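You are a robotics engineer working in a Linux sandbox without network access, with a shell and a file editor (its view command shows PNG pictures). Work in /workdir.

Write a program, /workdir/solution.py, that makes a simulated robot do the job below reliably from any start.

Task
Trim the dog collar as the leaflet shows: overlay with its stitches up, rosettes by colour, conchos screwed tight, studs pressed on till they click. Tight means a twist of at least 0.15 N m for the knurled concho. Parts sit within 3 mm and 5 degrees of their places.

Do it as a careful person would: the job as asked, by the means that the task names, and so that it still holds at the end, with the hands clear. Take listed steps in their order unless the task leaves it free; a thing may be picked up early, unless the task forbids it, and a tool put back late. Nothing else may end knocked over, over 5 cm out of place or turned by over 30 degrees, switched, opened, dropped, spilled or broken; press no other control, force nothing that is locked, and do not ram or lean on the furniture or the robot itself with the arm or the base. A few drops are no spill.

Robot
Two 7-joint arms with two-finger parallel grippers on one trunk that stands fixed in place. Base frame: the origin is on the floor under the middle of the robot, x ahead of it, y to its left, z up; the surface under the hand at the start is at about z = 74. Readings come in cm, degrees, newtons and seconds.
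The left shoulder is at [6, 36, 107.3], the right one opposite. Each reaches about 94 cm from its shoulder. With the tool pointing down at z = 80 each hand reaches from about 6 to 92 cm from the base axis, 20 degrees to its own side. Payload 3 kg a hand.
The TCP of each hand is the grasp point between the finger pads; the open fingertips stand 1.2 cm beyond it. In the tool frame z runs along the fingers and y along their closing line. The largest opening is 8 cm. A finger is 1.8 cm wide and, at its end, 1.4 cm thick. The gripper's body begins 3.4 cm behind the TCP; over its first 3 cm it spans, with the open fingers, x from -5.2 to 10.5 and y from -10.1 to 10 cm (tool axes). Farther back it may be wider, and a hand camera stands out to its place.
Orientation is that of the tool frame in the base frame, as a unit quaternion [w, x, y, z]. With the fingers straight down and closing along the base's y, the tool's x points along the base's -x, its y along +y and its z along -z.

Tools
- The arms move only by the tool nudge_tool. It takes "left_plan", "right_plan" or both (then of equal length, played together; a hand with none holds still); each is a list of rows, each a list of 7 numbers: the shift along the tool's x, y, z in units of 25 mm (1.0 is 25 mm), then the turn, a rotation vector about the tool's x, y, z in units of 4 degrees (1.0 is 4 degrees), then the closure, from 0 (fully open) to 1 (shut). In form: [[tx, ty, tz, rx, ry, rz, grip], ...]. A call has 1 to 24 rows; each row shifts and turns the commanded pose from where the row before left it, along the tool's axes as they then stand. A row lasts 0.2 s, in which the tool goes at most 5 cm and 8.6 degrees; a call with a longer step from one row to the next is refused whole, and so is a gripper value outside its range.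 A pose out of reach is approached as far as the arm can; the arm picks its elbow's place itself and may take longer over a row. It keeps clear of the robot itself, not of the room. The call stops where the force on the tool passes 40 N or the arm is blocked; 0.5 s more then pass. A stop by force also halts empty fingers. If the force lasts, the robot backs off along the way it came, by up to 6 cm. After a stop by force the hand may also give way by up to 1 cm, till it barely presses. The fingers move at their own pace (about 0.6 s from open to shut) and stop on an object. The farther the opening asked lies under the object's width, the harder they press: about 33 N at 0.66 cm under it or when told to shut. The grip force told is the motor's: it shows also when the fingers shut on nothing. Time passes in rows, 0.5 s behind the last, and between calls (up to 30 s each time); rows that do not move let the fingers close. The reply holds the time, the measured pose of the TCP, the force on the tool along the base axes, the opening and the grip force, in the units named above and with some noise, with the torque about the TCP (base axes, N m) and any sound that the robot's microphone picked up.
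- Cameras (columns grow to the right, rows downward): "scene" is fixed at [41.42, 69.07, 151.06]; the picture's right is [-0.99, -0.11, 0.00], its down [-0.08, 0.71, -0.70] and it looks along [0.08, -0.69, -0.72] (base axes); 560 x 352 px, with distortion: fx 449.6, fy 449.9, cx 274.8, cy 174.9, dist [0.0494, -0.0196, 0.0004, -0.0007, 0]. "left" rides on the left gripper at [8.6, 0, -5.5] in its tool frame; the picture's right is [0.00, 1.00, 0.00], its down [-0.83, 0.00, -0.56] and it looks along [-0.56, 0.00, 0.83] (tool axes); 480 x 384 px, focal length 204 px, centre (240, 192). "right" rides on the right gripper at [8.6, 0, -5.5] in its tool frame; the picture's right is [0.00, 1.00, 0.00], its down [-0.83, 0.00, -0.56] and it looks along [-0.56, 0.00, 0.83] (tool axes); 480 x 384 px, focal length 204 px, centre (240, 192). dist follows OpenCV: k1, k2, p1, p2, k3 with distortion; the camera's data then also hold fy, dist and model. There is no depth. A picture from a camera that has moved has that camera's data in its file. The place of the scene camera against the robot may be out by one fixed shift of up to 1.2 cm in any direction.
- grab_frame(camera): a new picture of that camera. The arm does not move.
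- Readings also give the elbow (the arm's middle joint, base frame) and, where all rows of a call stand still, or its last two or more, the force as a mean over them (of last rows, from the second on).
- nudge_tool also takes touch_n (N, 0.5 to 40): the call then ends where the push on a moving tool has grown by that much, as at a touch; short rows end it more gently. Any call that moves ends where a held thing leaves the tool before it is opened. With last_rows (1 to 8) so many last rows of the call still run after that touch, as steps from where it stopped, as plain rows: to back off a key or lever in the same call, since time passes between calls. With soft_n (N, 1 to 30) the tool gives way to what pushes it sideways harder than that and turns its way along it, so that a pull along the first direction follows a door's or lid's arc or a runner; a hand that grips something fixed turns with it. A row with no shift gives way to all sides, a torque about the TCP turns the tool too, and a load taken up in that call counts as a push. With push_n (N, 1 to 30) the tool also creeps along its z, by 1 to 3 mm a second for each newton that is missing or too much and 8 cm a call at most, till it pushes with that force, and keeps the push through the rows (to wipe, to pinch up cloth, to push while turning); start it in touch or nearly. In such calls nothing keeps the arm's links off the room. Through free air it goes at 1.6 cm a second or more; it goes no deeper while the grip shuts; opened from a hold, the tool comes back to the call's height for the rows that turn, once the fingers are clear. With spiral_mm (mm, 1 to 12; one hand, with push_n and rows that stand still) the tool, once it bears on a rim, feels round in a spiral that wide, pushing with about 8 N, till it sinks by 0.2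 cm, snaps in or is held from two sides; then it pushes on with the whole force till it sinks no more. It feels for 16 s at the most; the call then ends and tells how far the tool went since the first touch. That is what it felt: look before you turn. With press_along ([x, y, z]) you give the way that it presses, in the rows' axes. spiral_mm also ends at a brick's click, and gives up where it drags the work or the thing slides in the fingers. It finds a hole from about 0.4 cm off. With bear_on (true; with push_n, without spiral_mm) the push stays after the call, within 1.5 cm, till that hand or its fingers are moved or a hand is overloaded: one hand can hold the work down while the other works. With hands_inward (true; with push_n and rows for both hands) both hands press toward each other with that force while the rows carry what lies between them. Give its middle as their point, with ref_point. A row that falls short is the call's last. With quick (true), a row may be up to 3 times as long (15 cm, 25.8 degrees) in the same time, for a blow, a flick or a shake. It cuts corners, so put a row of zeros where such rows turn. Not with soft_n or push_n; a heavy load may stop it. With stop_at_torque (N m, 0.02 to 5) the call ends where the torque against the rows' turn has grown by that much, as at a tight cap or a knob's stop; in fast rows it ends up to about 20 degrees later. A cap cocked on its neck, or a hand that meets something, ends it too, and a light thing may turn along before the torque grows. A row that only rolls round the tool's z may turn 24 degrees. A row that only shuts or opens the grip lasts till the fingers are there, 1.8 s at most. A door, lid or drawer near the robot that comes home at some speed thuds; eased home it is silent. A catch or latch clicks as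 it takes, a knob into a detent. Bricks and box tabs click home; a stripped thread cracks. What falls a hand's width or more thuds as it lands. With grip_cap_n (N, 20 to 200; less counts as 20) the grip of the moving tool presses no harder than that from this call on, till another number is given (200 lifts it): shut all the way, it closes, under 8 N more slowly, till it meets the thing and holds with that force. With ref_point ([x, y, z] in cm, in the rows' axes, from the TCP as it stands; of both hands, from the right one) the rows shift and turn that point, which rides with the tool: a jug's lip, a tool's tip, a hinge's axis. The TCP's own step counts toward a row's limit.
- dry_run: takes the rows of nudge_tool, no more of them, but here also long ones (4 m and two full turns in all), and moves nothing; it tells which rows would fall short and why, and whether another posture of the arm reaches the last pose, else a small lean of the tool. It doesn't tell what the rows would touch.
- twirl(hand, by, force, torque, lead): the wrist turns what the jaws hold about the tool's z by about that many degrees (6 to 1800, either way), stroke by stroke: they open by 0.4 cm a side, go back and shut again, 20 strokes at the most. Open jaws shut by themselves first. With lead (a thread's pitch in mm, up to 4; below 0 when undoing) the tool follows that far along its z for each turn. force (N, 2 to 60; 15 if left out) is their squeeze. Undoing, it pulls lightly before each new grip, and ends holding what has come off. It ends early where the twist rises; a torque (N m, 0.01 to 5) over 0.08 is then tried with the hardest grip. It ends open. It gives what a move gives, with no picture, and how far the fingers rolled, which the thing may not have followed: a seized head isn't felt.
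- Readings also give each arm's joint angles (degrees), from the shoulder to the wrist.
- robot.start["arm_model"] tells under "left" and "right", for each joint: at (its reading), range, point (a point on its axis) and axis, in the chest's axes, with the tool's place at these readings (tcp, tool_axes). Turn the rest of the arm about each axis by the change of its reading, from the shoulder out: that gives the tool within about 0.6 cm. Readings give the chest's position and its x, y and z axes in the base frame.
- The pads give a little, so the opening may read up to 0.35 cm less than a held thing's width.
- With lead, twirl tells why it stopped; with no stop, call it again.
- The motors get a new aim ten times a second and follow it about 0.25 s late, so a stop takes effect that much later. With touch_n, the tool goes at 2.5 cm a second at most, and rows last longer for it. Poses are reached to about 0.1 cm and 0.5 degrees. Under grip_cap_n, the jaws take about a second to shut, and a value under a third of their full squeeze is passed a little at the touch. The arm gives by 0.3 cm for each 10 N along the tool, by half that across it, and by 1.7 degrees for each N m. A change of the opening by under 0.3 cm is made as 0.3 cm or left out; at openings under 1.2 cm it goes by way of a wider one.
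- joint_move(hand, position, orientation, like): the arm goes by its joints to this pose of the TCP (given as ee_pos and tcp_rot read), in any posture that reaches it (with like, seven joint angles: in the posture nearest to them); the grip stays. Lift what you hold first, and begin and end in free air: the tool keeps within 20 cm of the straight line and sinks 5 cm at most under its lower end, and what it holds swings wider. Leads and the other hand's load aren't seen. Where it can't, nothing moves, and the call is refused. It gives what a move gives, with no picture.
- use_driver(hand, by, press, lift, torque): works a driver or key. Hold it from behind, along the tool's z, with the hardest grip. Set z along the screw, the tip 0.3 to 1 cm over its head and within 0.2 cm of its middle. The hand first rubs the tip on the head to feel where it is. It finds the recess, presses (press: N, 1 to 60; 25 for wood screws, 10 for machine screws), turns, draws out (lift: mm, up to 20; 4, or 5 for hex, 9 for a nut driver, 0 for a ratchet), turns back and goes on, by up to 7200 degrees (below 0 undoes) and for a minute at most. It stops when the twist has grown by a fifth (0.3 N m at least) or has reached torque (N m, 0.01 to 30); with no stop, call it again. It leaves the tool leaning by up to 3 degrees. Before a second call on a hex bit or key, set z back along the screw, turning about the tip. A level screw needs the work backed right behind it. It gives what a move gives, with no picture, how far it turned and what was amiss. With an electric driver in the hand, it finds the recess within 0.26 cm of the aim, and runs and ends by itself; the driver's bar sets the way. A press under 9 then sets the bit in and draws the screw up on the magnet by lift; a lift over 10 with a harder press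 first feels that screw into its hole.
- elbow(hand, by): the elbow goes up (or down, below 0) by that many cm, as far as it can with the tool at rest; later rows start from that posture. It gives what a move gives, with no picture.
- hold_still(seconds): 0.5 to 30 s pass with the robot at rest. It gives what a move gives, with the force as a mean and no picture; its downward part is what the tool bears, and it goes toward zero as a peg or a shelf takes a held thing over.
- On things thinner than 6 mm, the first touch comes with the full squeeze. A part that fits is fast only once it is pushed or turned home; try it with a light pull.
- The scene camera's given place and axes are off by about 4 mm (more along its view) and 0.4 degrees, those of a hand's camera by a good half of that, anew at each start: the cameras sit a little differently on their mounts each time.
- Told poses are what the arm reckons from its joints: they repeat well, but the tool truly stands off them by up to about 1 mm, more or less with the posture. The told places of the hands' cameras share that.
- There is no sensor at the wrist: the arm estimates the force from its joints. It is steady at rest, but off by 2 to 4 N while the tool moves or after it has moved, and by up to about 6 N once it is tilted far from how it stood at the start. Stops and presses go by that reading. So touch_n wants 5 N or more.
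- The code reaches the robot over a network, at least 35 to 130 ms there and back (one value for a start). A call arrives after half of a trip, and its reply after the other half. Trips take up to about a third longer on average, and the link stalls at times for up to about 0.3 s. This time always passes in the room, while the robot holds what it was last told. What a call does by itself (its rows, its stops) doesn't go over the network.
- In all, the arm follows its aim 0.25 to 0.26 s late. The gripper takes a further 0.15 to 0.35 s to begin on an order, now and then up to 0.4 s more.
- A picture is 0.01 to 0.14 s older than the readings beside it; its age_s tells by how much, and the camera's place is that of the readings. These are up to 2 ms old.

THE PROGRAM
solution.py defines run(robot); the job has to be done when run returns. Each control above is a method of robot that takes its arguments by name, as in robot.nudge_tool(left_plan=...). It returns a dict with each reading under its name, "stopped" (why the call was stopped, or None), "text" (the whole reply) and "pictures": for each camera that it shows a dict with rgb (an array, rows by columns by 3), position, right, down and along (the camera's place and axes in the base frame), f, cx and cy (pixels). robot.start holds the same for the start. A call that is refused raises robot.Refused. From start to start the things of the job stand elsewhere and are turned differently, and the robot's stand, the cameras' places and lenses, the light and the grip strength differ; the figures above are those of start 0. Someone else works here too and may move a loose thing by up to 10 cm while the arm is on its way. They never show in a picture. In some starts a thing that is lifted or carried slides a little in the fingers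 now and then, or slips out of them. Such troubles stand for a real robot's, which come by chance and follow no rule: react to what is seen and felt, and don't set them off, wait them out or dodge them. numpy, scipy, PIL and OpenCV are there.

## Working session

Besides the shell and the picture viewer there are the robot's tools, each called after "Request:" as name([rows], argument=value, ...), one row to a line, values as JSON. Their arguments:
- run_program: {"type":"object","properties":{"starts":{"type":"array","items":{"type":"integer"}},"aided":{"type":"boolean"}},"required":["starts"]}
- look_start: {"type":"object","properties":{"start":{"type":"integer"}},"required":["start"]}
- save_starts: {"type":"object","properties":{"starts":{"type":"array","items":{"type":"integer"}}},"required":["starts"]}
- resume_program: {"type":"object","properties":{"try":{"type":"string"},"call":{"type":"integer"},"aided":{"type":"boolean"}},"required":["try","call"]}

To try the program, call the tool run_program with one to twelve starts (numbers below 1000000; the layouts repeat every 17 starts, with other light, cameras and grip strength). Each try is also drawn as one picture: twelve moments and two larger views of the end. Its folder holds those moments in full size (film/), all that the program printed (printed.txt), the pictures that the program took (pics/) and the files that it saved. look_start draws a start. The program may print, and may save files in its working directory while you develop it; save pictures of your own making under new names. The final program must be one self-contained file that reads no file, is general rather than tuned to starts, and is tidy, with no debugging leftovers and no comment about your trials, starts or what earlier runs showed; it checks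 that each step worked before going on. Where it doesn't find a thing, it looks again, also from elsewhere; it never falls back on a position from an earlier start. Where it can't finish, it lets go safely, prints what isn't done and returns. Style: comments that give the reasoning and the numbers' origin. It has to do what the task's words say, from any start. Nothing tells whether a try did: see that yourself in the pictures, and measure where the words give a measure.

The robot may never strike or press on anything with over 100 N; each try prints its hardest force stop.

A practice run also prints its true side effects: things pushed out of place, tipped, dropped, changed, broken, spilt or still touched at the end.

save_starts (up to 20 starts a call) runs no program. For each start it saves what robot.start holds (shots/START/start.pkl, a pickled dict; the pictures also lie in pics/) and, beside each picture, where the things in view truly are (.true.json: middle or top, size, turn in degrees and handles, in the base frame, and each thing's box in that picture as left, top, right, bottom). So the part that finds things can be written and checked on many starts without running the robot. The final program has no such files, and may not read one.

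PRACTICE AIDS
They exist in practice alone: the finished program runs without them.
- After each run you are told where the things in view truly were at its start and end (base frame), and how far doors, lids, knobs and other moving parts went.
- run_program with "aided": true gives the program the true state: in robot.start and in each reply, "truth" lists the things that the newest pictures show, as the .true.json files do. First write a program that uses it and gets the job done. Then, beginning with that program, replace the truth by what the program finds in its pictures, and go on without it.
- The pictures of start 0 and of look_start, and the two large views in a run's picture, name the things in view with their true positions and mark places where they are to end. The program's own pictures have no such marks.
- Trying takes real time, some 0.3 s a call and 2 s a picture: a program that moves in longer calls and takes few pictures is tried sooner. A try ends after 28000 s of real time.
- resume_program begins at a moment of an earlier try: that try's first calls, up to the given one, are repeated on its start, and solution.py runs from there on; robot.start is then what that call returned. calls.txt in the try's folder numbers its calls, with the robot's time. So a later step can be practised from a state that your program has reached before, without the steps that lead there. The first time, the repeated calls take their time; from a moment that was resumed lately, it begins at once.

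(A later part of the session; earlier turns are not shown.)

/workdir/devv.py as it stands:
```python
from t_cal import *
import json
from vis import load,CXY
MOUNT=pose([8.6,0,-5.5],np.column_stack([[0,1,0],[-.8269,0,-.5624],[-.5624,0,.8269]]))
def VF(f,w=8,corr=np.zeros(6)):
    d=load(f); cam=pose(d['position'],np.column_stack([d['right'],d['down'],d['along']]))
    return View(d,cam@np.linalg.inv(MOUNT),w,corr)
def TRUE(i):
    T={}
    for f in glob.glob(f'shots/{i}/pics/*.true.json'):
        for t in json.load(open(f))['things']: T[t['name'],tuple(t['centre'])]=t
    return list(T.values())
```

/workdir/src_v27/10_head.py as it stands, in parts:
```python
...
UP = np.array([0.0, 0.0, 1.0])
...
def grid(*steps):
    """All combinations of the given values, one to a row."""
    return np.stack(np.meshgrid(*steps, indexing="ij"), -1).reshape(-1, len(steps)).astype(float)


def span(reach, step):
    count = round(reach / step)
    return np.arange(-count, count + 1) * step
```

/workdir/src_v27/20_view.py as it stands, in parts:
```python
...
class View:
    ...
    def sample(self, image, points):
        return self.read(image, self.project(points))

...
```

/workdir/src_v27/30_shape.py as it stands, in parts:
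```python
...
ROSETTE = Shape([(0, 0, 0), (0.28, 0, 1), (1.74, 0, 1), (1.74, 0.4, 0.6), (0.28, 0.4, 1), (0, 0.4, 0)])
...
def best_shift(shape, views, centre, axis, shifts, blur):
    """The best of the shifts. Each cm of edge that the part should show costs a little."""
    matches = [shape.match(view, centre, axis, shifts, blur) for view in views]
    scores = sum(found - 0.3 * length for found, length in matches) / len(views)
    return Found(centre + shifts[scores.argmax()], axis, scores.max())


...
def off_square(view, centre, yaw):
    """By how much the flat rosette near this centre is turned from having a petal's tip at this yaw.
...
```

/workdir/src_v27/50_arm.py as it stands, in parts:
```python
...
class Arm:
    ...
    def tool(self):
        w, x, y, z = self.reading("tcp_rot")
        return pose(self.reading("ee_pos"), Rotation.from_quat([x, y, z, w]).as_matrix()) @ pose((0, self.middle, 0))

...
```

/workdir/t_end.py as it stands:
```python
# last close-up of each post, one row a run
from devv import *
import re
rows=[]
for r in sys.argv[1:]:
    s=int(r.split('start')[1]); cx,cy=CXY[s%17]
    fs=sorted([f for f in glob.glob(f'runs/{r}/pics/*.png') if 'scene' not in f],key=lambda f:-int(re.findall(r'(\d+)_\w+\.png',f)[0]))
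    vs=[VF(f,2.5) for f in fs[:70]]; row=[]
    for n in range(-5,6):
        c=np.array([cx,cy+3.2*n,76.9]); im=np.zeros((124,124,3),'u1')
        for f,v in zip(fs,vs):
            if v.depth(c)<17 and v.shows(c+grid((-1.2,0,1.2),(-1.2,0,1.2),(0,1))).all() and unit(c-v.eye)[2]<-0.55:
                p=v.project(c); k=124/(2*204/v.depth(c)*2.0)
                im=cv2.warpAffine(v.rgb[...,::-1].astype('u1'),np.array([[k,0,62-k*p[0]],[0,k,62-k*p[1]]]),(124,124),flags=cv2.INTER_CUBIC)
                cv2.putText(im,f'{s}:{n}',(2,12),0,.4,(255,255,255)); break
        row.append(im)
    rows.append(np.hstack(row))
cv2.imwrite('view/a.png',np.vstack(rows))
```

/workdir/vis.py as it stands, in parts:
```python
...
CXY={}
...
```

View /workdir/runs/037_start274/film.png

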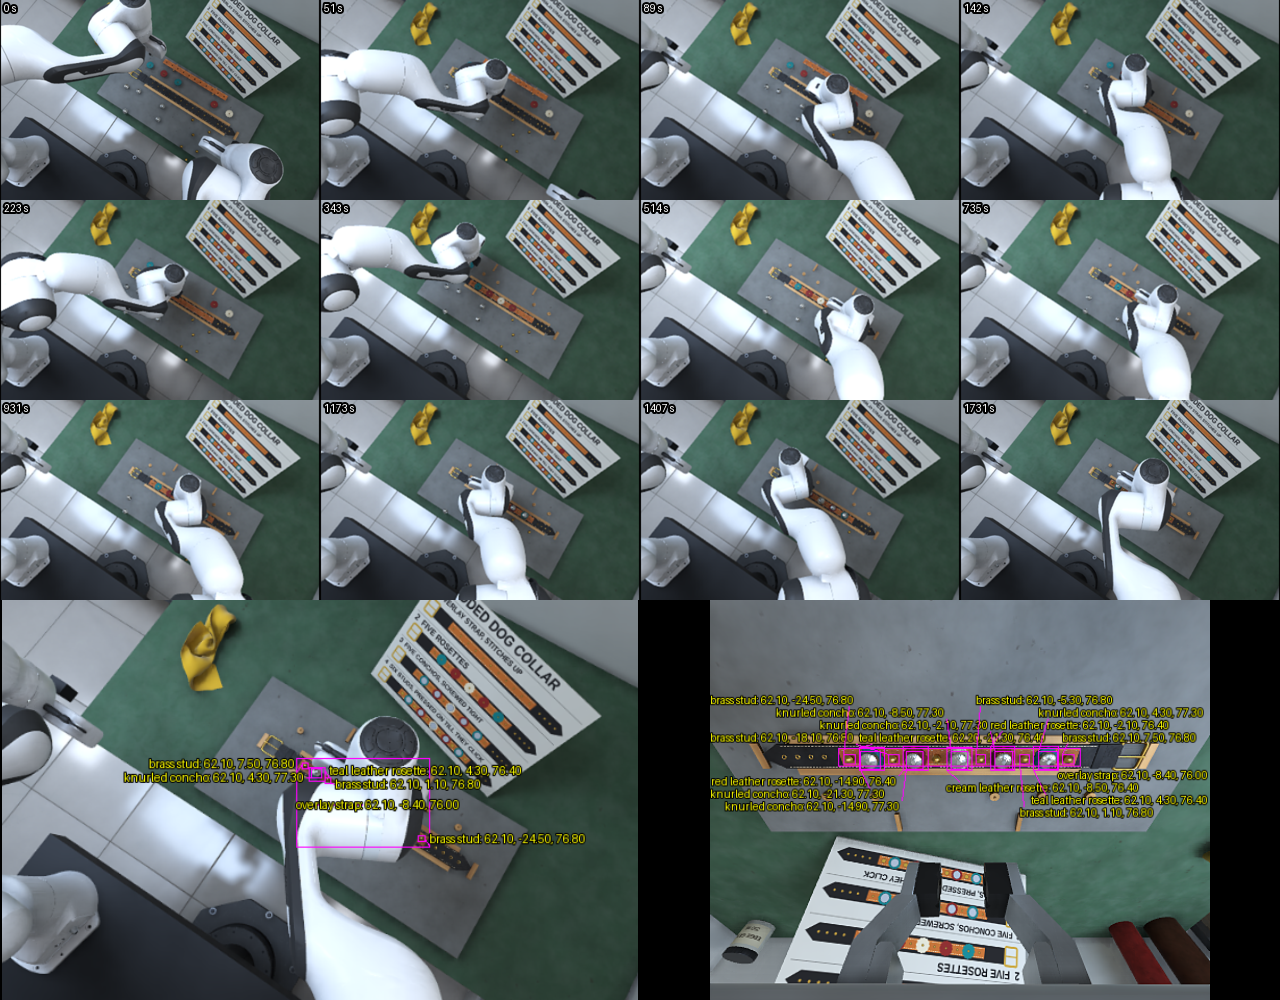

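View /workdir/view/b.png

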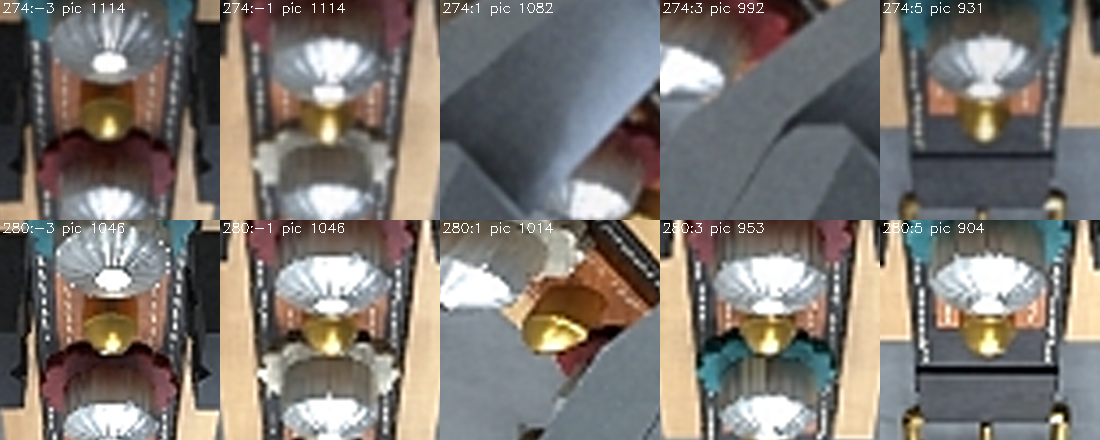

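```bash
cd /workdir && cat t_mid2.py; python3 - <<'EOF'
import cv2
im=cv2.imread('runs/037_start274/film.png')[735:785,820:1100]
cv2.imwrite('view/c.png',cv2.resize(im,None,fx=4.5,fy=4.5,interpolation=cv2.INTER_CUBIC))
EOF
grep -nE '#' solution.py | grep -iE 'start [0-9]|trial|earlier run|practice|debug|todo' ; grep -nE 'print\(' solution.py
```

```text
# petal phase through time
from devv import *
import re,os
for r in sys.argv[1:]:
  s=int(r.split('start')[1]); cx,cy=CXY[s%17]
  fs=sorted([f for f in glob.glob(f'runs/{r}/pics/*.png') if 'scene' not in f],key=lambda f:int(re.findall(r'(\d+)_\w+\.png',f)[0]))
  vs=[VF(f,2.5) for f in fs]
  print(r)
  for n in (4,2,0,-2,-4):
    c=np.array([cx,cy+3.2*n,76.35]); out=[]
    for f,v in zip(fs,vs):
        if int(os.path.basename(f).split('_')[0])>150 and v.depth(c)<15 and v.shows(c+grid((-1.5,0,1.5),(-1.5,0,1.5),(0,))).all() and unit(c-v.eye)[2]<-0.55:
            p=best_shift(ROSETTE,[v],c,UP,grid(span(0.6,0.05),span(0.6,0.05),[0]),1.0)
            l=likeness(ROSETTE,v,p,1)
            if l>0.45: out.append('%s:%.0f'%(os.path.basename(f)[:-4].replace('_left','L').replace('_right','R'),off_square(v,p.centre,0)))
    print('  ',n,' '.join(out))
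1706:        print("A rosette sits on its post, but its petals may not lie square.")
1770:                print(f"Once more: {reason}.")
1796:                print(f"While withdrawing: {trouble}.")
1807:        print("The collar is trimmed.")
1809:        print(f"Not finished: {', '.join(name for name, _ in stages)}. The reason: {reason}.")
```

```bash
cd /workdir && timeout 550 python3 t_mid2.py 037_start272 037_start273 037_start279 | awk '/^037/{print;next}{printf "%s: ", $1; for(i=NF-4;i<=NF;i++) if(i>1) printf "%s ", $i; print ""}'; md5sum solution.py
```

```text
037_start272
4: 939L:-2 949L:10 982L:1 1053L:10 1063L:-6 
2: 745L:-6 779L:-5 1053L:5 1099L:15 1109L:-3 
0: 991L:9 1099L:0 1109L:13 1144L:-1 1154L:1 
-2: 998L:8 1037L:-10 1043L:-5 1190L:-2 1200L:4 
-4: 1134L:-0 1190L:-3 1200L:-14 1235L:14 1245L:-3 
037_start273
4: 745L:2 747L:2 776L:2 820L:-5 900L:0 
2: 740L:5 760L:4 766L:-2 936L:-1 946L:-12 
0: 621L:7 754L:-0 946L:-10 981L:4 991L:9 
-2: 497L:-1 542L:5 829L:-6 880L:-1 1037L:3 
-4: 965L:13 971L:4 1011L:7 1076L:2 1086L:-0 
037_start279
4: 739L:8 773L:-1 809L:-13 844L:3 854L:1 
2: 651L:4 854L:-7 890L:-9 900L:-4 950L:10 
0: 788L:-2 900L:15 935L:-6 947L:-7 950L:-3 
-2: 935L:0 985L:6 995L:6 1044L:-3 1047L:2 
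-4: 995L:-8 1031L:2 1041L:-3 1044L:-3 1047L:7 
e1c756bb1e3632a0a4309f3bbab5d22d  solution.py
```

```bash
cd /workdir && grep -n -A22 'def off_square' src/30_shape.py; cat > t_mid5.py <<'EOF'
# petal phase from the last view taken with the TCP right over the post
from devv import *
import re,os
tiles=[]
for r in sys.argv[1:]:
  s=int(r.split('start')[1]); cx,cy=CXY[s%17]
  fs=sorted([f for f in glob.glob(f'runs/{r}/pics/*.png') if 'scene' not in f],key=lambda f:int(re.findall(r'(\d+)_\w+\.png',f)[0]))
  vs=[VF(f,4.0) for f in fs]
  print(r); row=[]
  for n in (-4,-2,0,2,4):
    c=np.array([cx,cy+3.2*n,76.35]); out=[]; last=None
    for f,v in zip(fs,vs):
        if int(os.path.basename(f).split('_')[0])>150 and np.linalg.norm((v.tool[:3,3]-c)[:2])<0.6 and v.tool[2,3]<83:
            p=best_shift(ROSETTE,[v],c,UP,grid(span(0.5,0.04),span(0.5,0.04),[0]),1.0)
            out.append('%s:%.1f'%(os.path.basename(f).split('_')[0],off_square(v,p.centre,0))); last=v,p.centre
    print('  ',n,' '.join(out))
    v,m=last; pts=m+grid(-span(2.4,0.02),-span(2.4,0.02),[0.1])
    im=v.sample(v.rgb,pts.reshape(241,241,3))[...,::-1].clip(0,255).astype('u1').copy()
    cv2.line(im,(120,0),(120,240),(0,255,255)); cv2.line(im,(0,120),(240,120),(0,255,255))
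    cv2.putText(im,f'{s}:{n}',(2,12),0,.45,(255,255,255)); row.append(im)
  tiles.append(np.hstack(row))
cv2.imwrite('view/c.png',np.vstack(tiles))
EOF
timeout 500 python3 t_mid5.py 037_start272 037_start273 037_start279 037_start281
```

```text
126:def off_square(view, centre, yaw):
127-    """By how much the flat rosette near this centre is turned from having a petal's tip at this yaw.
128-
129-    On a circle between notches and tips, the leather's colour comes once a petal. The phase is good to 2 degrees.
130-    """
131-    centre = best_shift(ROSETTE, [view], centre, UP, grid(span(0.2, 0.03), span(0.2, 0.03), [0]), 0.7).centre
132-    top, ways = centre + ROSETTE.height / 2 * UP, np.array(directions([90], 2.5))
133-    rim, leather = (np.log(view.sample(view.rgb, top + radius * ways) + 10) for radius in (1.7, 1.3))
134-    unlike = np.minimum(np.linalg.norm(rim - leather, axis=1), 0.5)                   # capped against glare
135-    phases = (ways @ turn(yaw * UP) @ (1, 1j, 0)) ** PETALS
136-    return np.angle((unlike.mean() - unlike) * view.shows(top + 1.7 * ways) @ phases, deg=True) / PETALS
137-
138-
139-def locate(shape, views, guess, ground, reach=1.5):
140-    """The part near the guess, however it lies. The first view looks down on it."""
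141-    flat, near = grid(span(reach, 0.12), span(reach, 0.12), [0]), grid(*[span(0.2, 0.1)] * 3)
142-    rough = []
143-    for axis in directions((0, 25, 50, 70, 90, 125, 153, 180), 20):
144-        centre = best_shift(shape, views[:1], guess, axis, flat, 2.0).centre
145-        ray = (centre - views[0].eye) / (centre - views[0].eye)[2]
146-        shifts = (span(2.4, 0.12)[:, None, None] * ray + grid(span(0.12, 0.12), span(0.12, 0.12), [0])).reshape(-1, 3)
147-        above = centre[2] + shifts[:, 2] - shape.underside(axis) > ground(centre + shifts) - 0.2
148-        rough.append(best_shift(shape, views, centre, axis, shifts[above], 2.0))
037_start272
   -4 357:13.7 368:-0.4 375:-1.3 377:0.2 383:-0.8 385:-0.7 412:0.2 423:-5.5 459:13.2
   -2 307:-0.3 319:-0.3 325:0.6 327:0.6 464:-0.1 466:0.1 493:0.9 503:-2.3 538:10.1
   0 259:-2.2 271:0.1 277:0.3 279:0.1 543:-1.3 545:-1.1 572:-0.3 582:10.2 617:-6.0
   2 208:3.4 220:-1.6 226:-0.7 228:-0.9 622:-2.5 624:-2.8 636:3.0 638:3.3 651:-3.2 653:-3.4 665:1.9 667:0.8 734:3.2 745:-4.1 779:-4.8
   4 159:1.2 171:0.8 178:0.7 180:-0.2 784:-2.0 786:-1.9 939:-1.5 949:11.7 982:-0.1
037_start273
   -4 360:1.9 372:1.4 379:-0.4 381:-0.1 387:0.4 389:0.5 416:1.4 427:5.8 463:12.0
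   -2 310:-14.4 322:0.5 328:0.3 330:0.2 468:-0.9 470:-0.7 497:-0.6 507:-0.1 542:5.9
   0 261:7.1 274:0.2 281:0.4 283:0.2 547:0.3 549:0.2 576:0.2 586:-10.8 621:7.7
   2 210:-1.9 223:-0.3 229:-1.1 231:-0.7 626:-1.1 628:1.8 695:1.1 705:4.4 740:5.4
   4 159:-0.2 173:-0.0 180:0.2 182:-0.3 745:2.1 747:2.4 776:2.0 786:-6.5 820:-4.9
037_start279
   -4 358:10.5 369:-0.6 376:-0.7 378:0.2 384:0.2 386:-0.7 413:-0.6 424:-6.7 460:-3.9
   -2 308:0.1 320:-1.3 326:-0.2 328:0.8 465:-0.0 467:-0.7 494:-0.7 504:14.8 539:3.1
   0 260:-0.2 272:0.9 278:0.5 280:0.8 544:1.0 546:1.0 573:-0.4 583:-11.7 618:-0.2
   2 208:12.0 221:2.5 227:2.5 230:-0.1 623:2.9 625:2.3 651:4.4 661:13.8 696:-11.0
   4 159:13.7 171:-0.2 178:-0.3 180:-0.1 701:-1.3 703:-1.6 729:-1.1 739:6.5 773:-2.7
037_start281
   -4 359:4.1 370:-0.6 379:0.5 381:0.5 387:-0.7 389:-0.4 417:-1.9 427:-0.7 463:-13.7
   -2 309:1.9 321:1.6 327:0.7 329:0.4 468:0.6 470:-0.7 497:1.0 507:-3.4 542:-12.0
   0 261:0.6 273:0.1 280:0.1 282:-0.0 547:-0.8 549:-0.7 578:0.6 589:-7.9 623:8.0
   2 209:-10.1 223:1.7 229:1.4 231:1.9 628:-0.8 630:-1.4 677:0.4 687:13.4 722:-12.4
   4 159:7.4 173:1.4 179:1.6 181:1.5 727:3.5 729:4.2 741:-1.6 743:-2.3 755:2.4 757:1.7 784:0.1 794:6.3 828:-13.2
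```

View /workdir/view/c.png

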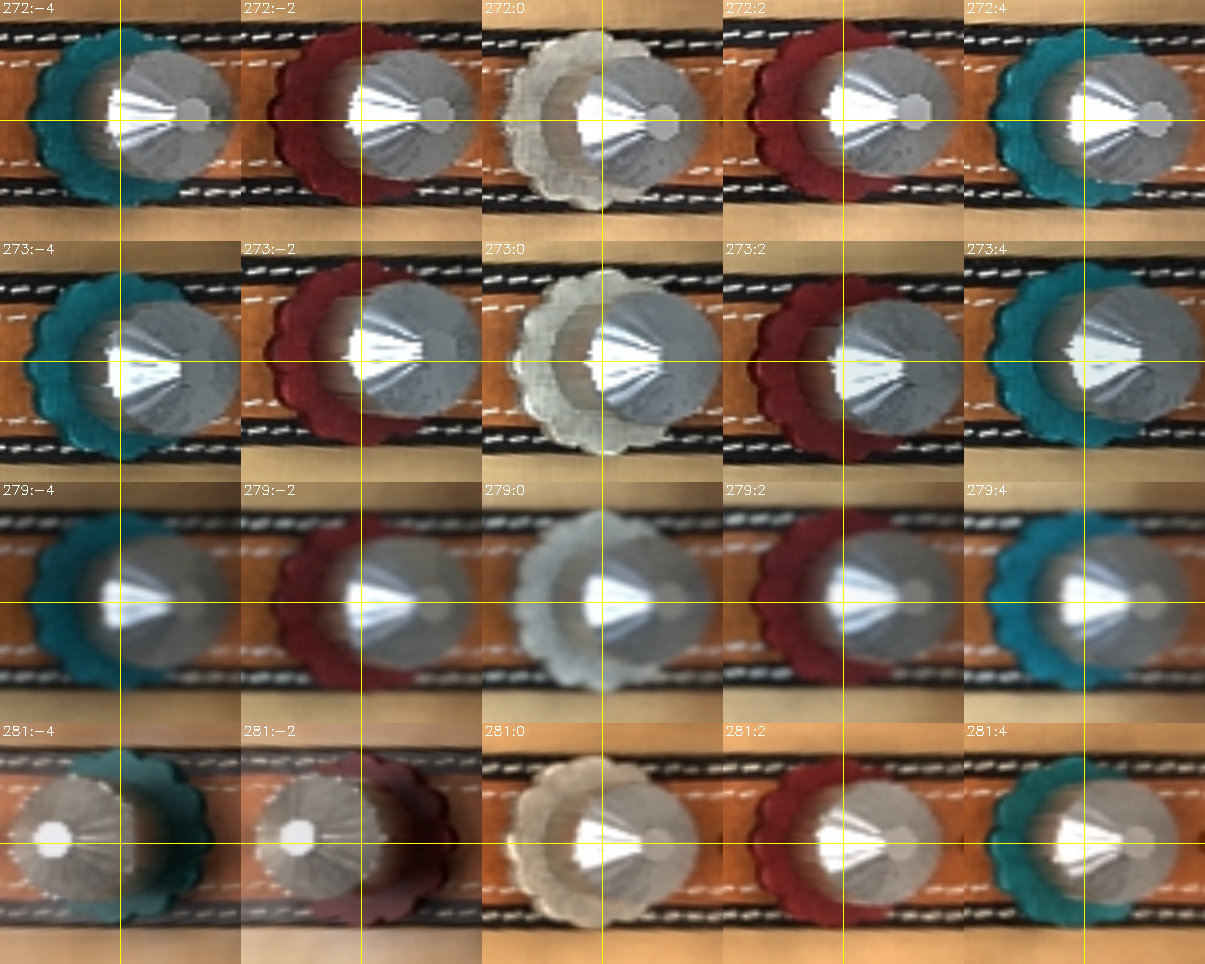

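Request:
run_program(starts=[284,285,286,287,288,289,290,291,292,293,294,295], aided=false)

```text
start 284: the program ran to its end; ended at 1776 s after 1102 calls; force stops 0; side effects: none; picture: runs/038_start284/film.png
truly, at the start (base frame, cm): overlay strap middle [64.7, 6.5, 76.3], turned -90.0 degrees; teal leather rosette middle [59.0, 28.5, 76.4], turned -90.0 degrees; red leather rosette middle [59.0, -7.5, 76.4], turned -90.0 degrees; cream leather rosette middle [59.0, -15.5, 76.4], turned -90.0 degrees; red leather rosette middle [59.0, 20.5, 76.4], turned -90.0 degrees; teal leather rosette middle [59.0, 12.5, 76.4], turned -90.0 degrees; knurled concho middle [45.0, 28.5, 76.1], turned 90.0 degrees; knurled concho middle [46.0, 19.1, 76.1], turned -156.0 degrees; knurled concho middle [44.9, 13.8, 76.1], turned 128.0 degrees; knurled concho middle [37.0, 21.0, 76.1], turned 18.0 degrees; knurled concho middle [30.1, 13.9, 74.7], turned 157.0 degrees; brass stud middle [45.0, -1.5, 76.0], turned 90.0 degrees; brass stud middle [46.4, -8.1, 76.0], turned 62.0 degrees; brass stud middle [45.0, -11.5, 76.0], turned 90.0 degrees; brass stud middle [35.2, -4.8, 76.0], turned -62.0 degrees; brass stud middle [39.4, -10.0, 76.0], turned 1.0 degrees
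truly, at the end (base frame, cm): overlay strap middle [52.0, 6.6, 76.0], turned -90.0 degrees; teal leather rosette middle [52.1, -6.3, 76.4], turned -90.0 degrees; red leather rosette middle [52.0, 0.1, 76.4], turned -91.0 degrees; knurled concho middle [52.1, -6.3, 77.3], turned -105.0 degrees; knurled concho middle [52.0, 0.1, 77.3], turned 103.0 degrees; brass stud middle [52.1, -9.5, 76.8], turned -64.0 degrees; brass stud middle [52.0, -3.1, 76.8], turned 71.0 degrees; dog collar middle [52.0, 5.9, 76.3], turned -90.0 degrees; collar board middle [50.5, 6.5, 75.3], turned -90.0 degrees; collar leaflet middle [82.6, -1.1, 87.3], turned -95.0 degrees
Once more: the fingers didn't get the concho by its sides.
The collar is trimmed.

start 285: the program ran to its end; ended at 1543 s after 990 calls; force stops 0; side effects: none; picture: runs/038_start285/film.png
truly, at the start (base frame, cm): overlay strap middle [69.7, 1.5, 76.3], turned -90.0 degrees; teal leather rosette middle [64.0, 23.5, 76.4], turned -90.0 degrees; red leather rosette middle [64.0, -12.5, 76.4], turned -90.0 degrees; cream leather rosette middle [64.0, -20.5, 76.4], turned -90.0 degrees; red leather rosette middle [64.0, 15.5, 76.4], turned -90.0 degrees; teal leather rosette middle [64.0, 7.5, 76.4], turned -90.0 degrees; knurled concho middle [46.9, 32.2, 76.1], turned -41.0 degrees; knurled concho middle [50.8, 17.3, 76.1], turned -94.0 degrees; knurled concho middle [48.4, 9.9, 76.1], turned 89.0 degrees; knurled concho middle [42.1, 18.1, 76.1], turned 112.0 degrees; knurled concho middle [42.4, 11.0, 76.1], turned -160.0 degrees; brass stud middle [46.2, -9.6, 76.0], turned -24.0 degrees; brass stud middle [52.3, -13.4, 76.0], turned -46.0 degrees; brass stud middle [50.0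, -16.5, 76.0], turned 90.0 degrees; brass stud middle [41.6, -5.9, 76.0], turned -114.0 degrees; brass stud middle [40.6, -13.2, 76.0], turned 167.0 degrees
truly, at the end (base frame, cm): overlay strap middle [57.0, 1.5, 76.0], turned -90.0 degrees; teal leather rosette middle [57.1, -11.3, 76.4], turned -90.0 degrees; red leather rosette middle [57.1, -4.8, 76.4], turned -90.0 degrees; cream leather rosette middle [57.0, 1.6, 76.4], turned -90.0 degrees; red leather rosette middle [57.0, 7.9, 76.4], turned -89.0 degrees; teal leather rosette middle [57.0, 14.4, 76.4], turned -88.0 degrees; knurled concho middle [57.0, 14.3, 77.3], turned -50.0 degrees; knurled concho middle [57.0, 1.5, 77.3], turned -41.0 degrees; knurled concho middle [57.0, -11.3, 77.3], turned 82.0 degrees; knurled concho middle [57.0, 7.9, 77.3], turned 101.0 degrees; knurled concho middle [57.0, -4.9, 77.3], turned -170.0 degrees; brass stud middle [57.0, 11.1, 76.8], turned -23.0 degrees; brass stud middle [57.0, 4.7, 76.8], turned 43.0 degrees; brass stud middle [57.0, -1.7, 76.8], turned 90.0 degrees; brass stud middle [57.0, 17.5, 76.8], turned -114.0 degrees; brass stud middle [57.0, -8.1, 76.8], turned 163.0 degrees
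The collar is trimmed.

start 286: the program ran to its end; ended at 1572 s after 992 calls; force stops 0; side effects: none; picture: runs/038_start286/film.png
truly, at the start (base frame, cm): overlay strap middle [69.7, 1.5, 76.3], turned -90.0 degrees; teal leather rosette middle [64.0, 23.5, 76.4], turned -90.0 degrees; red leather rosette middle [64.0, -12.5, 76.4], turned -90.0 degrees; cream leather rosette middle [64.0, -20.5, 76.4], turned -90.0 degrees; red leather rosette middle [64.0, 15.5, 76.4], turned -90.0 degrees; teal leather rosette middle [64.0, 7.5, 76.4], turned -90.0 degrees; knurled concho middle [50.0, 23.5, 76.1], turned 90.0 degrees; knurled concho middle [50.0, 17.5, 76.1], turned 90.0 degrees; knurled concho middle [48.9, 6.1, 76.1], turned 43.0 degrees; knurled concho middle [44.2, 20.8, 76.1], turned 56.0 degrees; knurled concho middle [42.8, 8.9, 76.1], turned 180.0 degrees; brass stud middle [46.2, -1.4, 76.0], turned 153.0 degrees; brass stud middle [49.2, -4.9, 76.0], turned -165.0 degrees; brass stud middle [50.0, -16.5, 76.0], turned 90.0 degrees; brass stud middle [38.6, -1.5, 76.0], turned 135.0 degrees; brass stud middle [37.6, -12.3, 74.6], turned -178.0 degrees
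truly, at the end (base frame, cm): overlay strap middle [56.9, 1.5, 76.0], turned -90.0 degrees; teal leather rosette middle [56.9, -11.3, 76.4], turned -90.0 degrees; red leather rosette middle [56.9, -5.0, 76.4], turned -90.0 degrees; cream leather rosette middle [57.0, 1.5, 76.4], turned -90.0 degrees; red leather rosette middle [57.0, 7.9, 76.4], turned -90.0 degrees; teal leather rosette middle [57.0, 14.3, 76.4], turned -91.0 degrees; knurled concho middle [57.0, 1.5, 77.3], turned 80.0 degrees; knurled concho middle [57.0, -4.9, 77.3], turned 80.0 degrees; knurled concho middle [57.0, -11.3, 77.3], turned 37.0 degrees; knurled concho middle [57.0, 7.9, 77.3], turned 45.0 degrees; knurled concho middle [57.0, 14.3, 77.3], turned 169.0 degrees; brass stud middle [57.0, 11.1, 76.8], turned 162.0 degrees; brass stud middle [57.0, 17.5, 76.8], turned -162.0 degrees; brass stud middle [57.0, 4.7, 76.8], turned 91.0 degrees; brass stud middle [57.0, -1.7, 76.8], turned 135.0 degrees; brass stud middle [57.0, -8.1, 76.8], turned -88.0 degrees
The collar is trimmed.

start 287: the program ran to its end; ended at 1618 s after 1027 calls; force stops 0; side effects: none; picture: runs/038_start287/film.png
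truly, at the start (base frame, cm): overlay strap middle [79.7, -3.5, 76.3], turned -90.0 degrees; teal leather rosette middle [74.0, 18.5, 76.4], turned -90.0 degrees; red leather rosette middle [74.0, -17.5, 76.4], turned -90.0 degrees; cream leather rosette middle [74.0, -25.5, 76.4], turned -90.0 degrees; red leather rosette middle [74.0, 10.5, 76.4], turned -90.0 degrees; teal leather rosette middle [74.0, 2.5, 76.4], turned -90.0 degrees; knurled concho middle [61.5, 19.4, 76.1], turned 125.0 degrees; knurled concho middle [62.1, 12.3, 76.1], turned -180.0 degrees; knurled concho middle [60.1, 4.0, 76.1], turned -105.0 degrees; knurled concho middle [51.5, 12.7, 76.1], turned 163.0 degrees; knurled concho middle [58.3, -1.9, 76.1], turned 31.0 degrees; brass stud middle [60.9, -9.7, 76.0], turned -81.0 degrees; brass stud middle [60.0, -16.5, 76.0], turned 90.0 degrees; brass stud middle [60.0, -21.5, 76.0], turned 90.0 degrees; brass stud middle [51.9, -7.1, 76.0], turned 168.0 degrees; brass stud middle [57.1, -15.0, 76.0], turned -124.0 degrees
truly, at the end (base frame, cm): overlay strap middle [67.0, -3.5, 76.0], turned -90.0 degrees; teal leather rosette middle [67.1, -16.2, 76.4], turned -90.0 degrees; red leather rosette middle [67.0, -9.8, 76.4], turned -91.0 degrees; cream leather rosette middle [67.1, -3.5, 76.4], turned -61.0 degrees; red leather rosette middle [67.1, 2.9, 76.4], turned -88.0 degrees; teal leather rosette middle [67.0, 9.3, 76.4], turned -88.0 degrees; knurled concho middle [67.0, 3.0, 77.3], turned -171.0 degrees; knurled concho middle [67.0, -3.4, 77.3], turned -99.0 degrees; knurled concho middle [67.1, -16.2, 77.3], turned -121.0 degrees; knurled concho middle [67.0, 9.4, 77.3], turned 147.0 degrees; knurled concho middle [67.1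, -9.8, 77.3], turned 9.0 degrees; brass stud middle [67.0, 12.6, 76.8], turned -33.0 degrees; brass stud middle [67.0, -6.6, 76.8], turned 91.0 degrees; brass stud middle [67.1, -13.0, 76.8], turned 131.0 degrees; brass stud middle [67.0, 6.2, 76.8], turned 167.0 degrees; brass stud middle [67.0, -0.2, 76.8], turned -160.0 degrees
Once more: no loose concho lies where one was seen.
The collar is trimmed.

start 288: the program ran to its end; ended at 1576 s after 986 calls; force stops 0; side effects: none; picture: runs/038_start288/film.png
truly, at the start (base frame, cm): overlay strap middle [59.7, 1.5, 76.3], turned -90.0 degrees; teal leather rosette middle [54.0, 23.5, 76.4], turned -90.0 degrees; red leather rosette middle [54.0, -12.5, 76.4], turned -90.0 degrees; cream leather rosette middle [54.0, -20.5, 76.4], turned -90.0 degrees; red leather rosette middle [54.0, 15.5, 76.4], turned -90.0 degrees; teal leather rosette middle [54.0, 7.5, 76.4], turned -90.0 degrees; knurled concho middle [41.0, 22.5, 76.1], turned 108.0 degrees; knurled concho middle [40.0, 17.5, 76.1], turned 90.0 degrees; knurled concho middle [39.6, 3.8, 76.1], turned 22.0 degrees; knurled concho middle [32.3, 20.1, 76.1], turned 73.0 degrees; knurled concho middle [30.9, 9.1, 76.1], turned 49.0 degrees; brass stud middle [42.0, -3.0, 76.0], turned 119.0 degrees; brass stud middle [40.0, -11.5, 76.0], turned 90.0 degrees; brass stud middle [40.0, -16.5, 76.0], turned 90.0 degrees; brass stud middle [36.5, -5.0, 76.0], turned 130.0 degrees; brass stud middle [36.2, -11.7, 76.0], turned 157.0 degrees
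truly, at the end (base frame, cm): overlay strap middle [47.1, 1.5, 76.0], turned -90.0 degrees; teal leather rosette middle [47.1, -11.3, 76.4], turned -91.0 degrees; red leather rosette middle [47.1, -5.0, 76.4], turned -90.0 degrees; cream leather rosette middle [47.2, 1.5, 76.4], turned -89.0 degrees; red leather rosette middle [47.1, 7.9, 76.4], turned -92.0 degrees; teal leather rosette middle [47.1, 14.2, 76.4], turned -91.0 degrees; knurled concho middle [47.1, 7.9, 77.3], turned 174.0 degrees; knurled concho middle [47.1, 1.5, 77.3], turned 79.0 degrees; knurled concho middle [47.1, -11.3, 77.3], turned 14.0 degrees; knurled concho middle [47.1, 14.3, 77.3], turned 57.0 degrees; knurled concho middle [47.1, -4.9, 77.3], turned 67.0 degrees; brass stud middle [47.1, 17.5, 76.8], turned -153.0 degrees; brass stud middle [47.1, 4.7, 76.8], turned 135.0 degrees; brass stud middle [47.1, -8.1, 76.8], turned 90.0 degrees; brass stud middle [47.1, 11.1, 76.8], turned 129.0 degrees; brass stud middle [47.1, -1.7, 76.8], turned 157.0 degrees
The collar is trimmed.

start 289: the program ran to its end; ended at 1732 s after 1158 calls; force stops 0; side effects: none; picture: runs/038_start289/film.png
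truly, at the start (base frame, cm): overlay strap middle [69.7, 1.5, 76.3], turned -90.0 degrees; teal leather rosette middle [64.0, 23.5, 76.4], turned -90.0 degrees; red leather rosette middle [64.0, -12.5, 76.4], turned -90.0 degrees; cream leather rosette middle [64.0, -20.5, 76.4], turned -90.0 degrees; red leather rosette middle [64.0, 15.5, 76.4], turned -90.0 degrees; teal leather rosette middle [64.0, 7.5, 76.4], turned -90.0 degrees; knurled concho middle [46.6, 29.5, 76.1], turned 14.0 degrees; knurled concho middle [48.8, 21.5, 76.1], turned -82.0 degrees; knurled concho middle [47.8, 12.7, 76.1], turned 148.0 degrees; knurled concho middle [36.1, 18.4, 74.7], turned 6.0 degrees; knurled concho middle [37.4, 7.2, 75.2], turned -47.0 degrees; brass stud middle [46.7, -3.8, 76.0], turned -57.0 degrees; brass stud middle [50.0, -11.5, 76.0], turned 90.0 degrees; brass stud middle [50.0, -16.5, 76.0], turned 90.0 degrees; brass stud middle [39.3, -5.4, 76.0], turned 14.0 degrees; brass stud middle [43.9, -13.1, 76.0], turned 75.0 degrees
truly, at the end (base frame, cm): overlay strap middle [57.1, 1.5, 76.0], turned -90.0 degrees; teal leather rosette middle [57.1, -11.3, 76.4], turned -90.0 degrees; red leather rosette middle [57.0, -4.9, 76.4], turned -90.0 degrees; cream leather rosette middle [57.0, 1.5, 76.4], turned -91.0 degrees; red leather rosette middle [57.0, 7.9, 76.4], turned -90.0 degrees; teal leather rosette middle [57.0, 14.3, 76.4], turned -90.0 degrees; knurled concho middle [57.0, 1.5, 77.3], turned 5.0 degrees; knurled concho middle [57.0, -4.9, 77.3], turned -87.0 degrees; knurled concho middle [57.0, -11.3, 77.3], turned 141.0 degrees; knurled concho middle [57.0, 14.3, 77.3], turned -80.0 degrees; knurled concho middle [57.0, 7.9, 77.3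], turned -39.0 degrees; brass stud middle [57.0, 17.5, 76.8], turned -60.0 degrees; brass stud middle [57.0, 11.1, 76.8], turned 90.0 degrees; brass stud middle [57.0, -1.7, 76.8], turned 90.0 degrees; brass stud middle [57.0, -8.1, 76.8], turned 15.0 degrees; brass stud middle [57.0, 4.7, 76.8], turned 73.0 degrees
The collar is trimmed.

start 290: the program ran to its end; ended at 1727 s after 1123 calls; force stops 0; side effects: none; picture: runs/038_start290/film.png
truly, at the start (base frame, cm): overlay strap middle [69.7, 1.5, 76.3], turned -90.0 degrees; teal leather rosette middle [64.0, 23.5, 76.4], turned -90.0 degrees; red leather rosette middle [64.0, -12.5, 76.4], turned -90.0 degrees; cream leather rosette middle [64.0, -20.5, 76.4], turned -90.0 degrees; red leather rosette middle [64.0, 15.5, 76.4], turned -90.0 degrees; teal leather rosette middle [64.0, 7.5, 76.4], turned -90.0 degrees; knurled concho middle [46.0, 22.2, 76.1], turned -18.0 degrees; knurled concho middle [48.8, 15.8, 76.1], turned 44.0 degrees; knurled concho middle [49.1, 6.9, 76.1], turned -148.0 degrees; knurled concho middle [40.4, 19.4, 76.1], turned -84.0 degrees; knurled concho middle [37.4, 13.4, 75.3], turned 52.0 degrees; brass stud middle [51.7, -3.7, 76.0], turned -87.0 degrees; brass stud middle [47.5, -12.1, 76.0], turned -59.0 degrees; brass stud middle [52.1, -16.7, 76.0], turned 99.0 degrees; dog collar middle [57.0, 0.9, 76.3], turned -90.0 degrees; collar board middle [55.5, 1.5, 75.3], turned -90.0 degrees
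truly, at the end (base frame, cm): overlay strap middle [57.0, 1.4, 76.0], turned -90.0 degrees; teal leather rosette middle [57.0, -11.4, 76.4], turned -91.0 degrees; red leather rosette middle [57.0, -4.9, 76.4], turned -89.0 degrees; knurled concho middle [57.0, -4.9, 77.3], turned 37.0 degrees; knurled concho middle [57.0, -11.3, 77.3], turned -167.0 degrees; brass stud middle [57.0, -8.1, 76.8], turned 91.0 degrees; brass stud middle [57.0, -14.5, 76.8], turned -76.0 degrees; dog collar middle [57.0, 0.8, 76.3], turned -90.0 degrees; collar board middle [55.5, 1.5, 75.3], turned -90.0 degrees; collar leaflet middle [90.3, 3.9, 87.3], turned -80.0 degrees
Once more: the overlay slipped out of the fingers.
Once more: no concho is to be found.
The collar is trimmed.

start 291: the program ran to its end; ended at 1632 s after 1082 calls; force stops 0; side effects: none; picture: runs/038_start291/film.png
truly, at the start (base frame, cm): overlay strap middle [74.7, -8.5, 76.3], turned -90.0 degrees; teal leather rosette middle [69.0, 13.5, 76.4], turned -90.0 degrees; red leather rosette middle [69.0, -22.5, 76.4], turned -90.0 degrees; cream leather rosette middle [69.0, -30.5, 76.4], turned -90.0 degrees; red leather rosette middle [69.0, 5.5, 76.4], turned -90.0 degrees; teal leather rosette middle [69.0, -2.5, 76.4], turned -90.0 degrees; knurled concho middle [53.9, 17.1, 76.1], turned -40.0 degrees; knurled concho middle [55.1, 11.0, 76.1], turned -128.0 degrees; knurled concho middle [55.1, -2.5, 76.1], turned -40.0 degrees; knurled concho middle [43.7, 10.9, 76.1], turned -104.0 degrees; knurled concho middle [48.8, -4.1, 76.1], turned 65.0 degrees; brass stud middle [57.4, -17.8, 76.0], turned 8.0 degrees; brass stud middle [51.6, -21.5, 76.0], turned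 67.0 degrees; brass stud middle [56.7, -27.1, 76.0], turned -159.0 degrees; brass stud middle [44.2, -19.7, 76.0], turned 92.0 degrees; brass stud middle [40.7, -24.6, 74.6], turned -65.0 degrees
truly, at the end (base frame, cm): overlay strap middle [62.0, -8.4, 76.0], turned -90.0 degrees; teal leather rosette middle [62.1, -21.3, 76.4], turned -88.0 degrees; red leather rosette middle [62.0, -14.8, 76.4], turned -91.0 degrees; cream leather rosette middle [62.1, -8.4, 76.4], turned -90.0 degrees; red leather rosette middle [62.1, -2.1, 76.4], turned -91.0 degrees; teal leather rosette middle [62.0, 4.3, 76.4], turned -90.0 degrees; knurled concho middle [62.1, -2.0, 77.3], turned -49.0 degrees; knurled concho middle [62.1, -8.4, 77.3], turned -142.0 degrees; knurled concho middle [62.1, -14.8, 77.3], turned -44.0 degrees; knurled concho middle [62.1, 4.4, 77.3], turned -125.0 degrees; knurled concho middle [62.1, -21.2, 77.3], turned 53.0 degrees; brass stud middle [62.1, 7.6, 76.8], turned 99.0 degrees; brass stud middle [62.1, 1.2, 76.8], turned 66.0 degrees; brass stud middle [62.1, -5.2, 76.8], turned -84.0 degrees; brass stud middle [62.1, -18.0, 76.8], turned 92.0 degrees; brass stud middle [62.1, -24.4, 76.8], turned 158.0 degrees
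Once more: no loose concho lies where one was seen.
Once more: the fingers met something at the concho.
The collar is trimmed.

start 292: the program ran to its end; ended at 1545 s after 1019 calls; force stops 0; side effects: none; picture: runs/038_start292/film.png
truly, at the start (base frame, cm): overlay strap middle [74.7, 6.5, 76.3], turned -90.0 degrees; teal leather rosette middle [69.0, 28.5, 76.4], turned -90.0 degrees; red leather rosette middle [69.0, -7.5, 76.4], turned -90.0 degrees; cream leather rosette middle [69.0, -15.5, 76.4], turned -90.0 degrees; red leather rosette middle [69.0, 20.5, 76.4], turned -90.0 degrees; teal leather rosette middle [69.0, 12.5, 76.4], turned -90.0 degrees; knurled concho middle [52.7, 34.9, 76.1], turned 119.0 degrees; knurled concho middle [52.4, 24.3, 76.1], turned -90.0 degrees; knurled concho middle [51.2, 11.7, 76.1], turned 78.0 degrees; knurled concho middle [46.4, 22.1, 76.1], turned -123.0 degrees; knurled concho middle [46.3, 16.4, 76.1], turned 72.0 degrees; brass stud middle [53.6, 1.7, 76.0], turned 80.0 degrees; brass stud middle [54.3, -8.5, 76.0], turned 168.0 degrees; brass stud middle [55.0, -11.5, 76.0], turned 90.0 degrees; brass stud middle [44.7, 0.0, 76.0], turned -176.0 degrees; brass stud middle [44.7, -3.6, 76.0], turned 100.0 degrees
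truly, at the end (base frame, cm): overlay strap middle [62.0, 6.6, 76.0], turned -90.0 degrees; teal leather rosette middle [62.0, -6.3, 76.4], turned -91.0 degrees; red leather rosette middle [62.1, 0.1, 76.4], turned -60.0 degrees; cream leather rosette middle [62.0, 6.5, 76.4], turned -91.0 degrees; red leather rosette middle [62.1, 13.0, 76.4], turned -92.0 degrees; teal leather rosette middle [62.1, 19.3, 76.4], turned -93.0 degrees; knurled concho middle [62.0, 19.3, 77.3], turned 99.0 degrees; knurled concho middle [62.0, 0.1, 77.3], turned -100.0 degrees; knurled concho middle [62.0, 6.5, 77.3], turned 68.0 degrees; knurled concho middle [62.0, 12.9, 77.3], turned -128.0 degrees; knurled concho middle [62.0, -6.3, 77.3], turned 58.0 degrees; brass stud middle [62.0, 22.5, 76.8], turned 72.0 degrees; brass stud middle [62.0, 9.7, 76.8], turned 161.0 degrees; brass stud middle [62.0, 3.3, 76.8], turned 90.0 degrees; brass stud middle [62.0, 16.1, 76.8], turned -176.0 degrees; brass stud middle [62.0, -3.1, 76.8], turned 101.0 degrees
Once more: no loose concho lies where one was seen.
The collar is trimmed.

start 293: the program ran to its end; ended at 1583 s after 1035 calls; force stops 0; side effects: none; picture: runs/038_start293/film.png
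truly, at the start (base frame, cm): overlay strap middle [79.7, -3.5, 76.3], turned -90.0 degrees; teal leather rosette middle [74.0, 18.5, 76.4], turned -90.0 degrees; red leather rosette middle [74.0, -17.5, 76.4], turned -90.0 degrees; cream leather rosette middle [74.0, -25.5, 76.4], turned -90.0 degrees; red leather rosette middle [74.0, 10.5, 76.4], turned -90.0 degrees; teal leather rosette middle [74.0, 2.5, 76.4], turned -90.0 degrees; knurled concho middle [60.0, 18.5, 76.1], turned 90.0 degrees; knurled concho middle [60.0, 12.5, 76.1], turned 90.0 degrees; knurled concho middle [60.3, -1.7, 76.1], turned 6.0 degrees; knurled concho middle [53.4, 9.5, 76.1], turned -151.0 degrees; knurled concho middle [57.8, 5.3, 76.1], turned -29.0 degrees; brass stud middle [61.4, -13.0, 76.0], turned -103.0 degrees; brass stud middle [60.0, -16.5, 76.0], turned 90.0 degrees; brass stud middle [60.3, -20.2, 76.0], turned -169.0 degrees; brass stud middle [56.5, -13.9, 76.0], turned -92.0 degrees; brass stud middle [55.7, -18.2, 76.0], turned -2.0 degrees
truly, at the end (base frame, cm): overlay strap middle [67.0, -3.4, 76.0], turned -90.0 degrees; teal leather rosette middle [67.0, -16.3, 76.4], turned -90.0 degrees; red leather rosette middle [67.1, -9.8, 76.4], turned -60.0 degrees; cream leather rosette middle [67.0, -3.5, 76.4], turned -90.0 degrees; red leather rosette middle [67.0, 2.9, 76.4], turned -89.0 degrees; teal leather rosette middle [67.1, 9.4, 76.4], turned -90.0 degrees; knurled concho middle [67.1, -9.8, 77.3], turned 78.0 degrees; knurled concho middle [67.0, -16.2, 77.3], turned 82.0 degrees; knurled concho middle [67.1, -3.4, 77.3], turned 0.0 degrees; knurled concho middle [67.1, 9.4, 77.3], turned -169.0 degrees; knurled concho middle [67.1, 3.0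, 77.3], turned -33.0 degrees; brass stud middle [67.1, 12.6, 76.8], turned -44.0 degrees; brass stud middle [67.1, -0.2, 76.8], turned 90.0 degrees; brass stud middle [67.1, -6.6, 76.8], turned -168.0 degrees; brass stud middle [67.1, 6.2, 76.8], turned -92.0 degrees; brass stud middle [67.0, -13.0, 76.8], turned -2.0 degrees
Once more: the concho slipped out of the fingers.
Once more: no loose concho lies where one was seen.
The collar is trimmed.

start 294: the program ran to its end; ended at 1592 s after 1037 calls; force stops 0; side effects: none; picture: runs/038_start294/film.png
truly, at the start (base frame, cm): overlay strap middle [64.7, 1.5, 76.3], turned -90.0 degrees; teal leather rosette middle [59.0, 23.5, 76.4], turned -90.0 degrees; red leather rosette middle [59.0, -12.5, 76.4], turned -90.0 degrees; cream leather rosette middle [59.0, -20.5, 76.4], turned -90.0 degrees; red leather rosette middle [59.0, 15.5, 76.4], turned -90.0 degrees; teal leather rosette middle [59.0, 7.5, 76.4], turned -90.0 degrees; knurled concho middle [45.7, 31.0, 76.1], turned -113.0 degrees; knurled concho middle [41.5, 16.6, 76.1], turned 86.0 degrees; knurled concho middle [46.3, 11.5, 76.1], turned 54.0 degrees; knurled concho middle [32.5, 17.9, 75.2], turned 81.0 degrees; knurled concho middle [34.9, 12.1, 76.1], turned 78.0 degrees; brass stud middle [45.0, -6.5, 76.0], turned 90.0 degrees; brass stud middle [43.4, -11.3, 76.0], turned 9.0 degrees; brass stud middle [45.0, -16.5, 76.0], turned 90.0 degrees; brass stud middle [32.8, -4.6, 74.6], turned -70.0 degrees; brass stud middle [32.8, -14.6, 74.6], turned -30.0 degrees
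truly, at the end (base frame, cm): overlay strap middle [52.0, 1.4, 76.0], turned -90.0 degrees; teal leather rosette middle [52.1, -11.3, 76.4], turned -89.0 degrees; red leather rosette middle [52.0, -5.0, 76.4], turned -91.0 degrees; cream leather rosette middle [52.0, 1.5, 76.4], turned -90.0 degrees; red leather rosette middle [52.0, 7.8, 76.4], turned -90.0 degrees; teal leather rosette middle [52.0, 14.2, 76.4], turned -89.0 degrees; knurled concho middle [52.0, 7.9, 77.3], turned -171.0 degrees; knurled concho middle [52.0, -4.9, 77.3], turned 77.0 degrees; knurled concho middle [52.0, -11.3, 77.3], turned 117.0 degrees; knurled concho middle [52.0, 14.3, 77.3], turned 54.0 degrees; knurled concho middle [52.0, 1.5, 77.3], turned 69.0 degrees; brass stud middle [52.0, 17.5, 76.8], turned 91.0 degrees; brass stud middle [52.0, 11.1, 76.8], turned 12.0 degrees; brass stud middle [52.0, 4.7, 76.8], turned 90.0 degrees; brass stud middle [52.0, -8.1, 76.8], turned 23.0 degrees; brass stud middle [52.0, -14.5, 76.8], turned 81.0 degrees
The collar is trimmed.

start 295: the program ran to its end; ended at 1536 s after 994 calls; force stops 0; side effects: none; picture: runs/038_start295/film.png
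truly, at the start (base frame, cm): overlay strap middle [64.7, -3.5, 76.3], turned -90.0 degrees; teal leather rosette middle [59.0, 18.5, 76.4], turned -90.0 degrees; red leather rosette middle [59.0, -17.5, 76.4], turned -90.0 degrees; cream leather rosette middle [59.0, -25.5, 76.4], turned -90.0 degrees; red leather rosette middle [59.0, 10.5, 76.4], turned -90.0 degrees; teal leather rosette middle [59.0, 2.5, 76.4], turned -90.0 degrees; knurled concho middle [44.3, 24.6, 76.1], turned 93.0 degrees; knurled concho middle [45.0, 12.5, 76.1], turned 90.0 degrees; knurled concho middle [44.6, 4.5, 76.1], turned 161.0 degrees; knurled concho middle [36.8, 15.6, 76.1], turned 36.0 degrees; knurled concho middle [35.8, 3.6, 76.1], turned 170.0 degrees; brass stud middle [46.6, -13.0, 76.0], turned 25.0 degrees; brass stud middle [46.7, -18.0, 76.0], turned -94.0 degrees; brass stud middle [45.0, -21.5, 76.0], turned 90.0 degrees; brass stud middle [35.9, -13.6, 76.0], turned -54.0 degrees; brass stud middle [34.3, -18.5, 76.0], turned 4.0 degrees
truly, at the end (base frame, cm): overlay strap middle [52.0, -3.5, 76.0], turned -90.0 degrees; teal leather rosette middle [52.0, -16.4, 76.4], turned -90.0 degrees; red leather rosette middle [52.1, -9.9, 76.4], turned -90.0 degrees; knurled concho middle [52.1, -9.9, 77.3], turned 80.0 degrees; knurled concho middle [52.1, -16.3, 77.3], turned 156.0 degrees; brass stud middle [52.1, -19.5, 76.8], turned 4.0 degrees; brass stud middle [52.1, -13.1, 76.8], turned -72.0 degrees; dog collar middle [52.1, -4.2, 76.3], turned -90.0 degrees; collar board middle [50.5, -3.5, 75.3], turned -90.0 degrees; collar leaflet middle [83.9, -1.2, 87.3], turned -88.0 degrees
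The collar is trimmed.
```

```bash
cd /workdir && timeout 250 python3 t_end.py 038_start284 038_start285 038_start286 038_start287 038_start288 038_start289 && cp view/a.png view/end1.png && timeout 250 python3 t_end.py 038_start290 038_start291 038_start292 038_start293 038_start294 038_start295 && cp view/a.png view/end2.png
```

```text
(no output)
```

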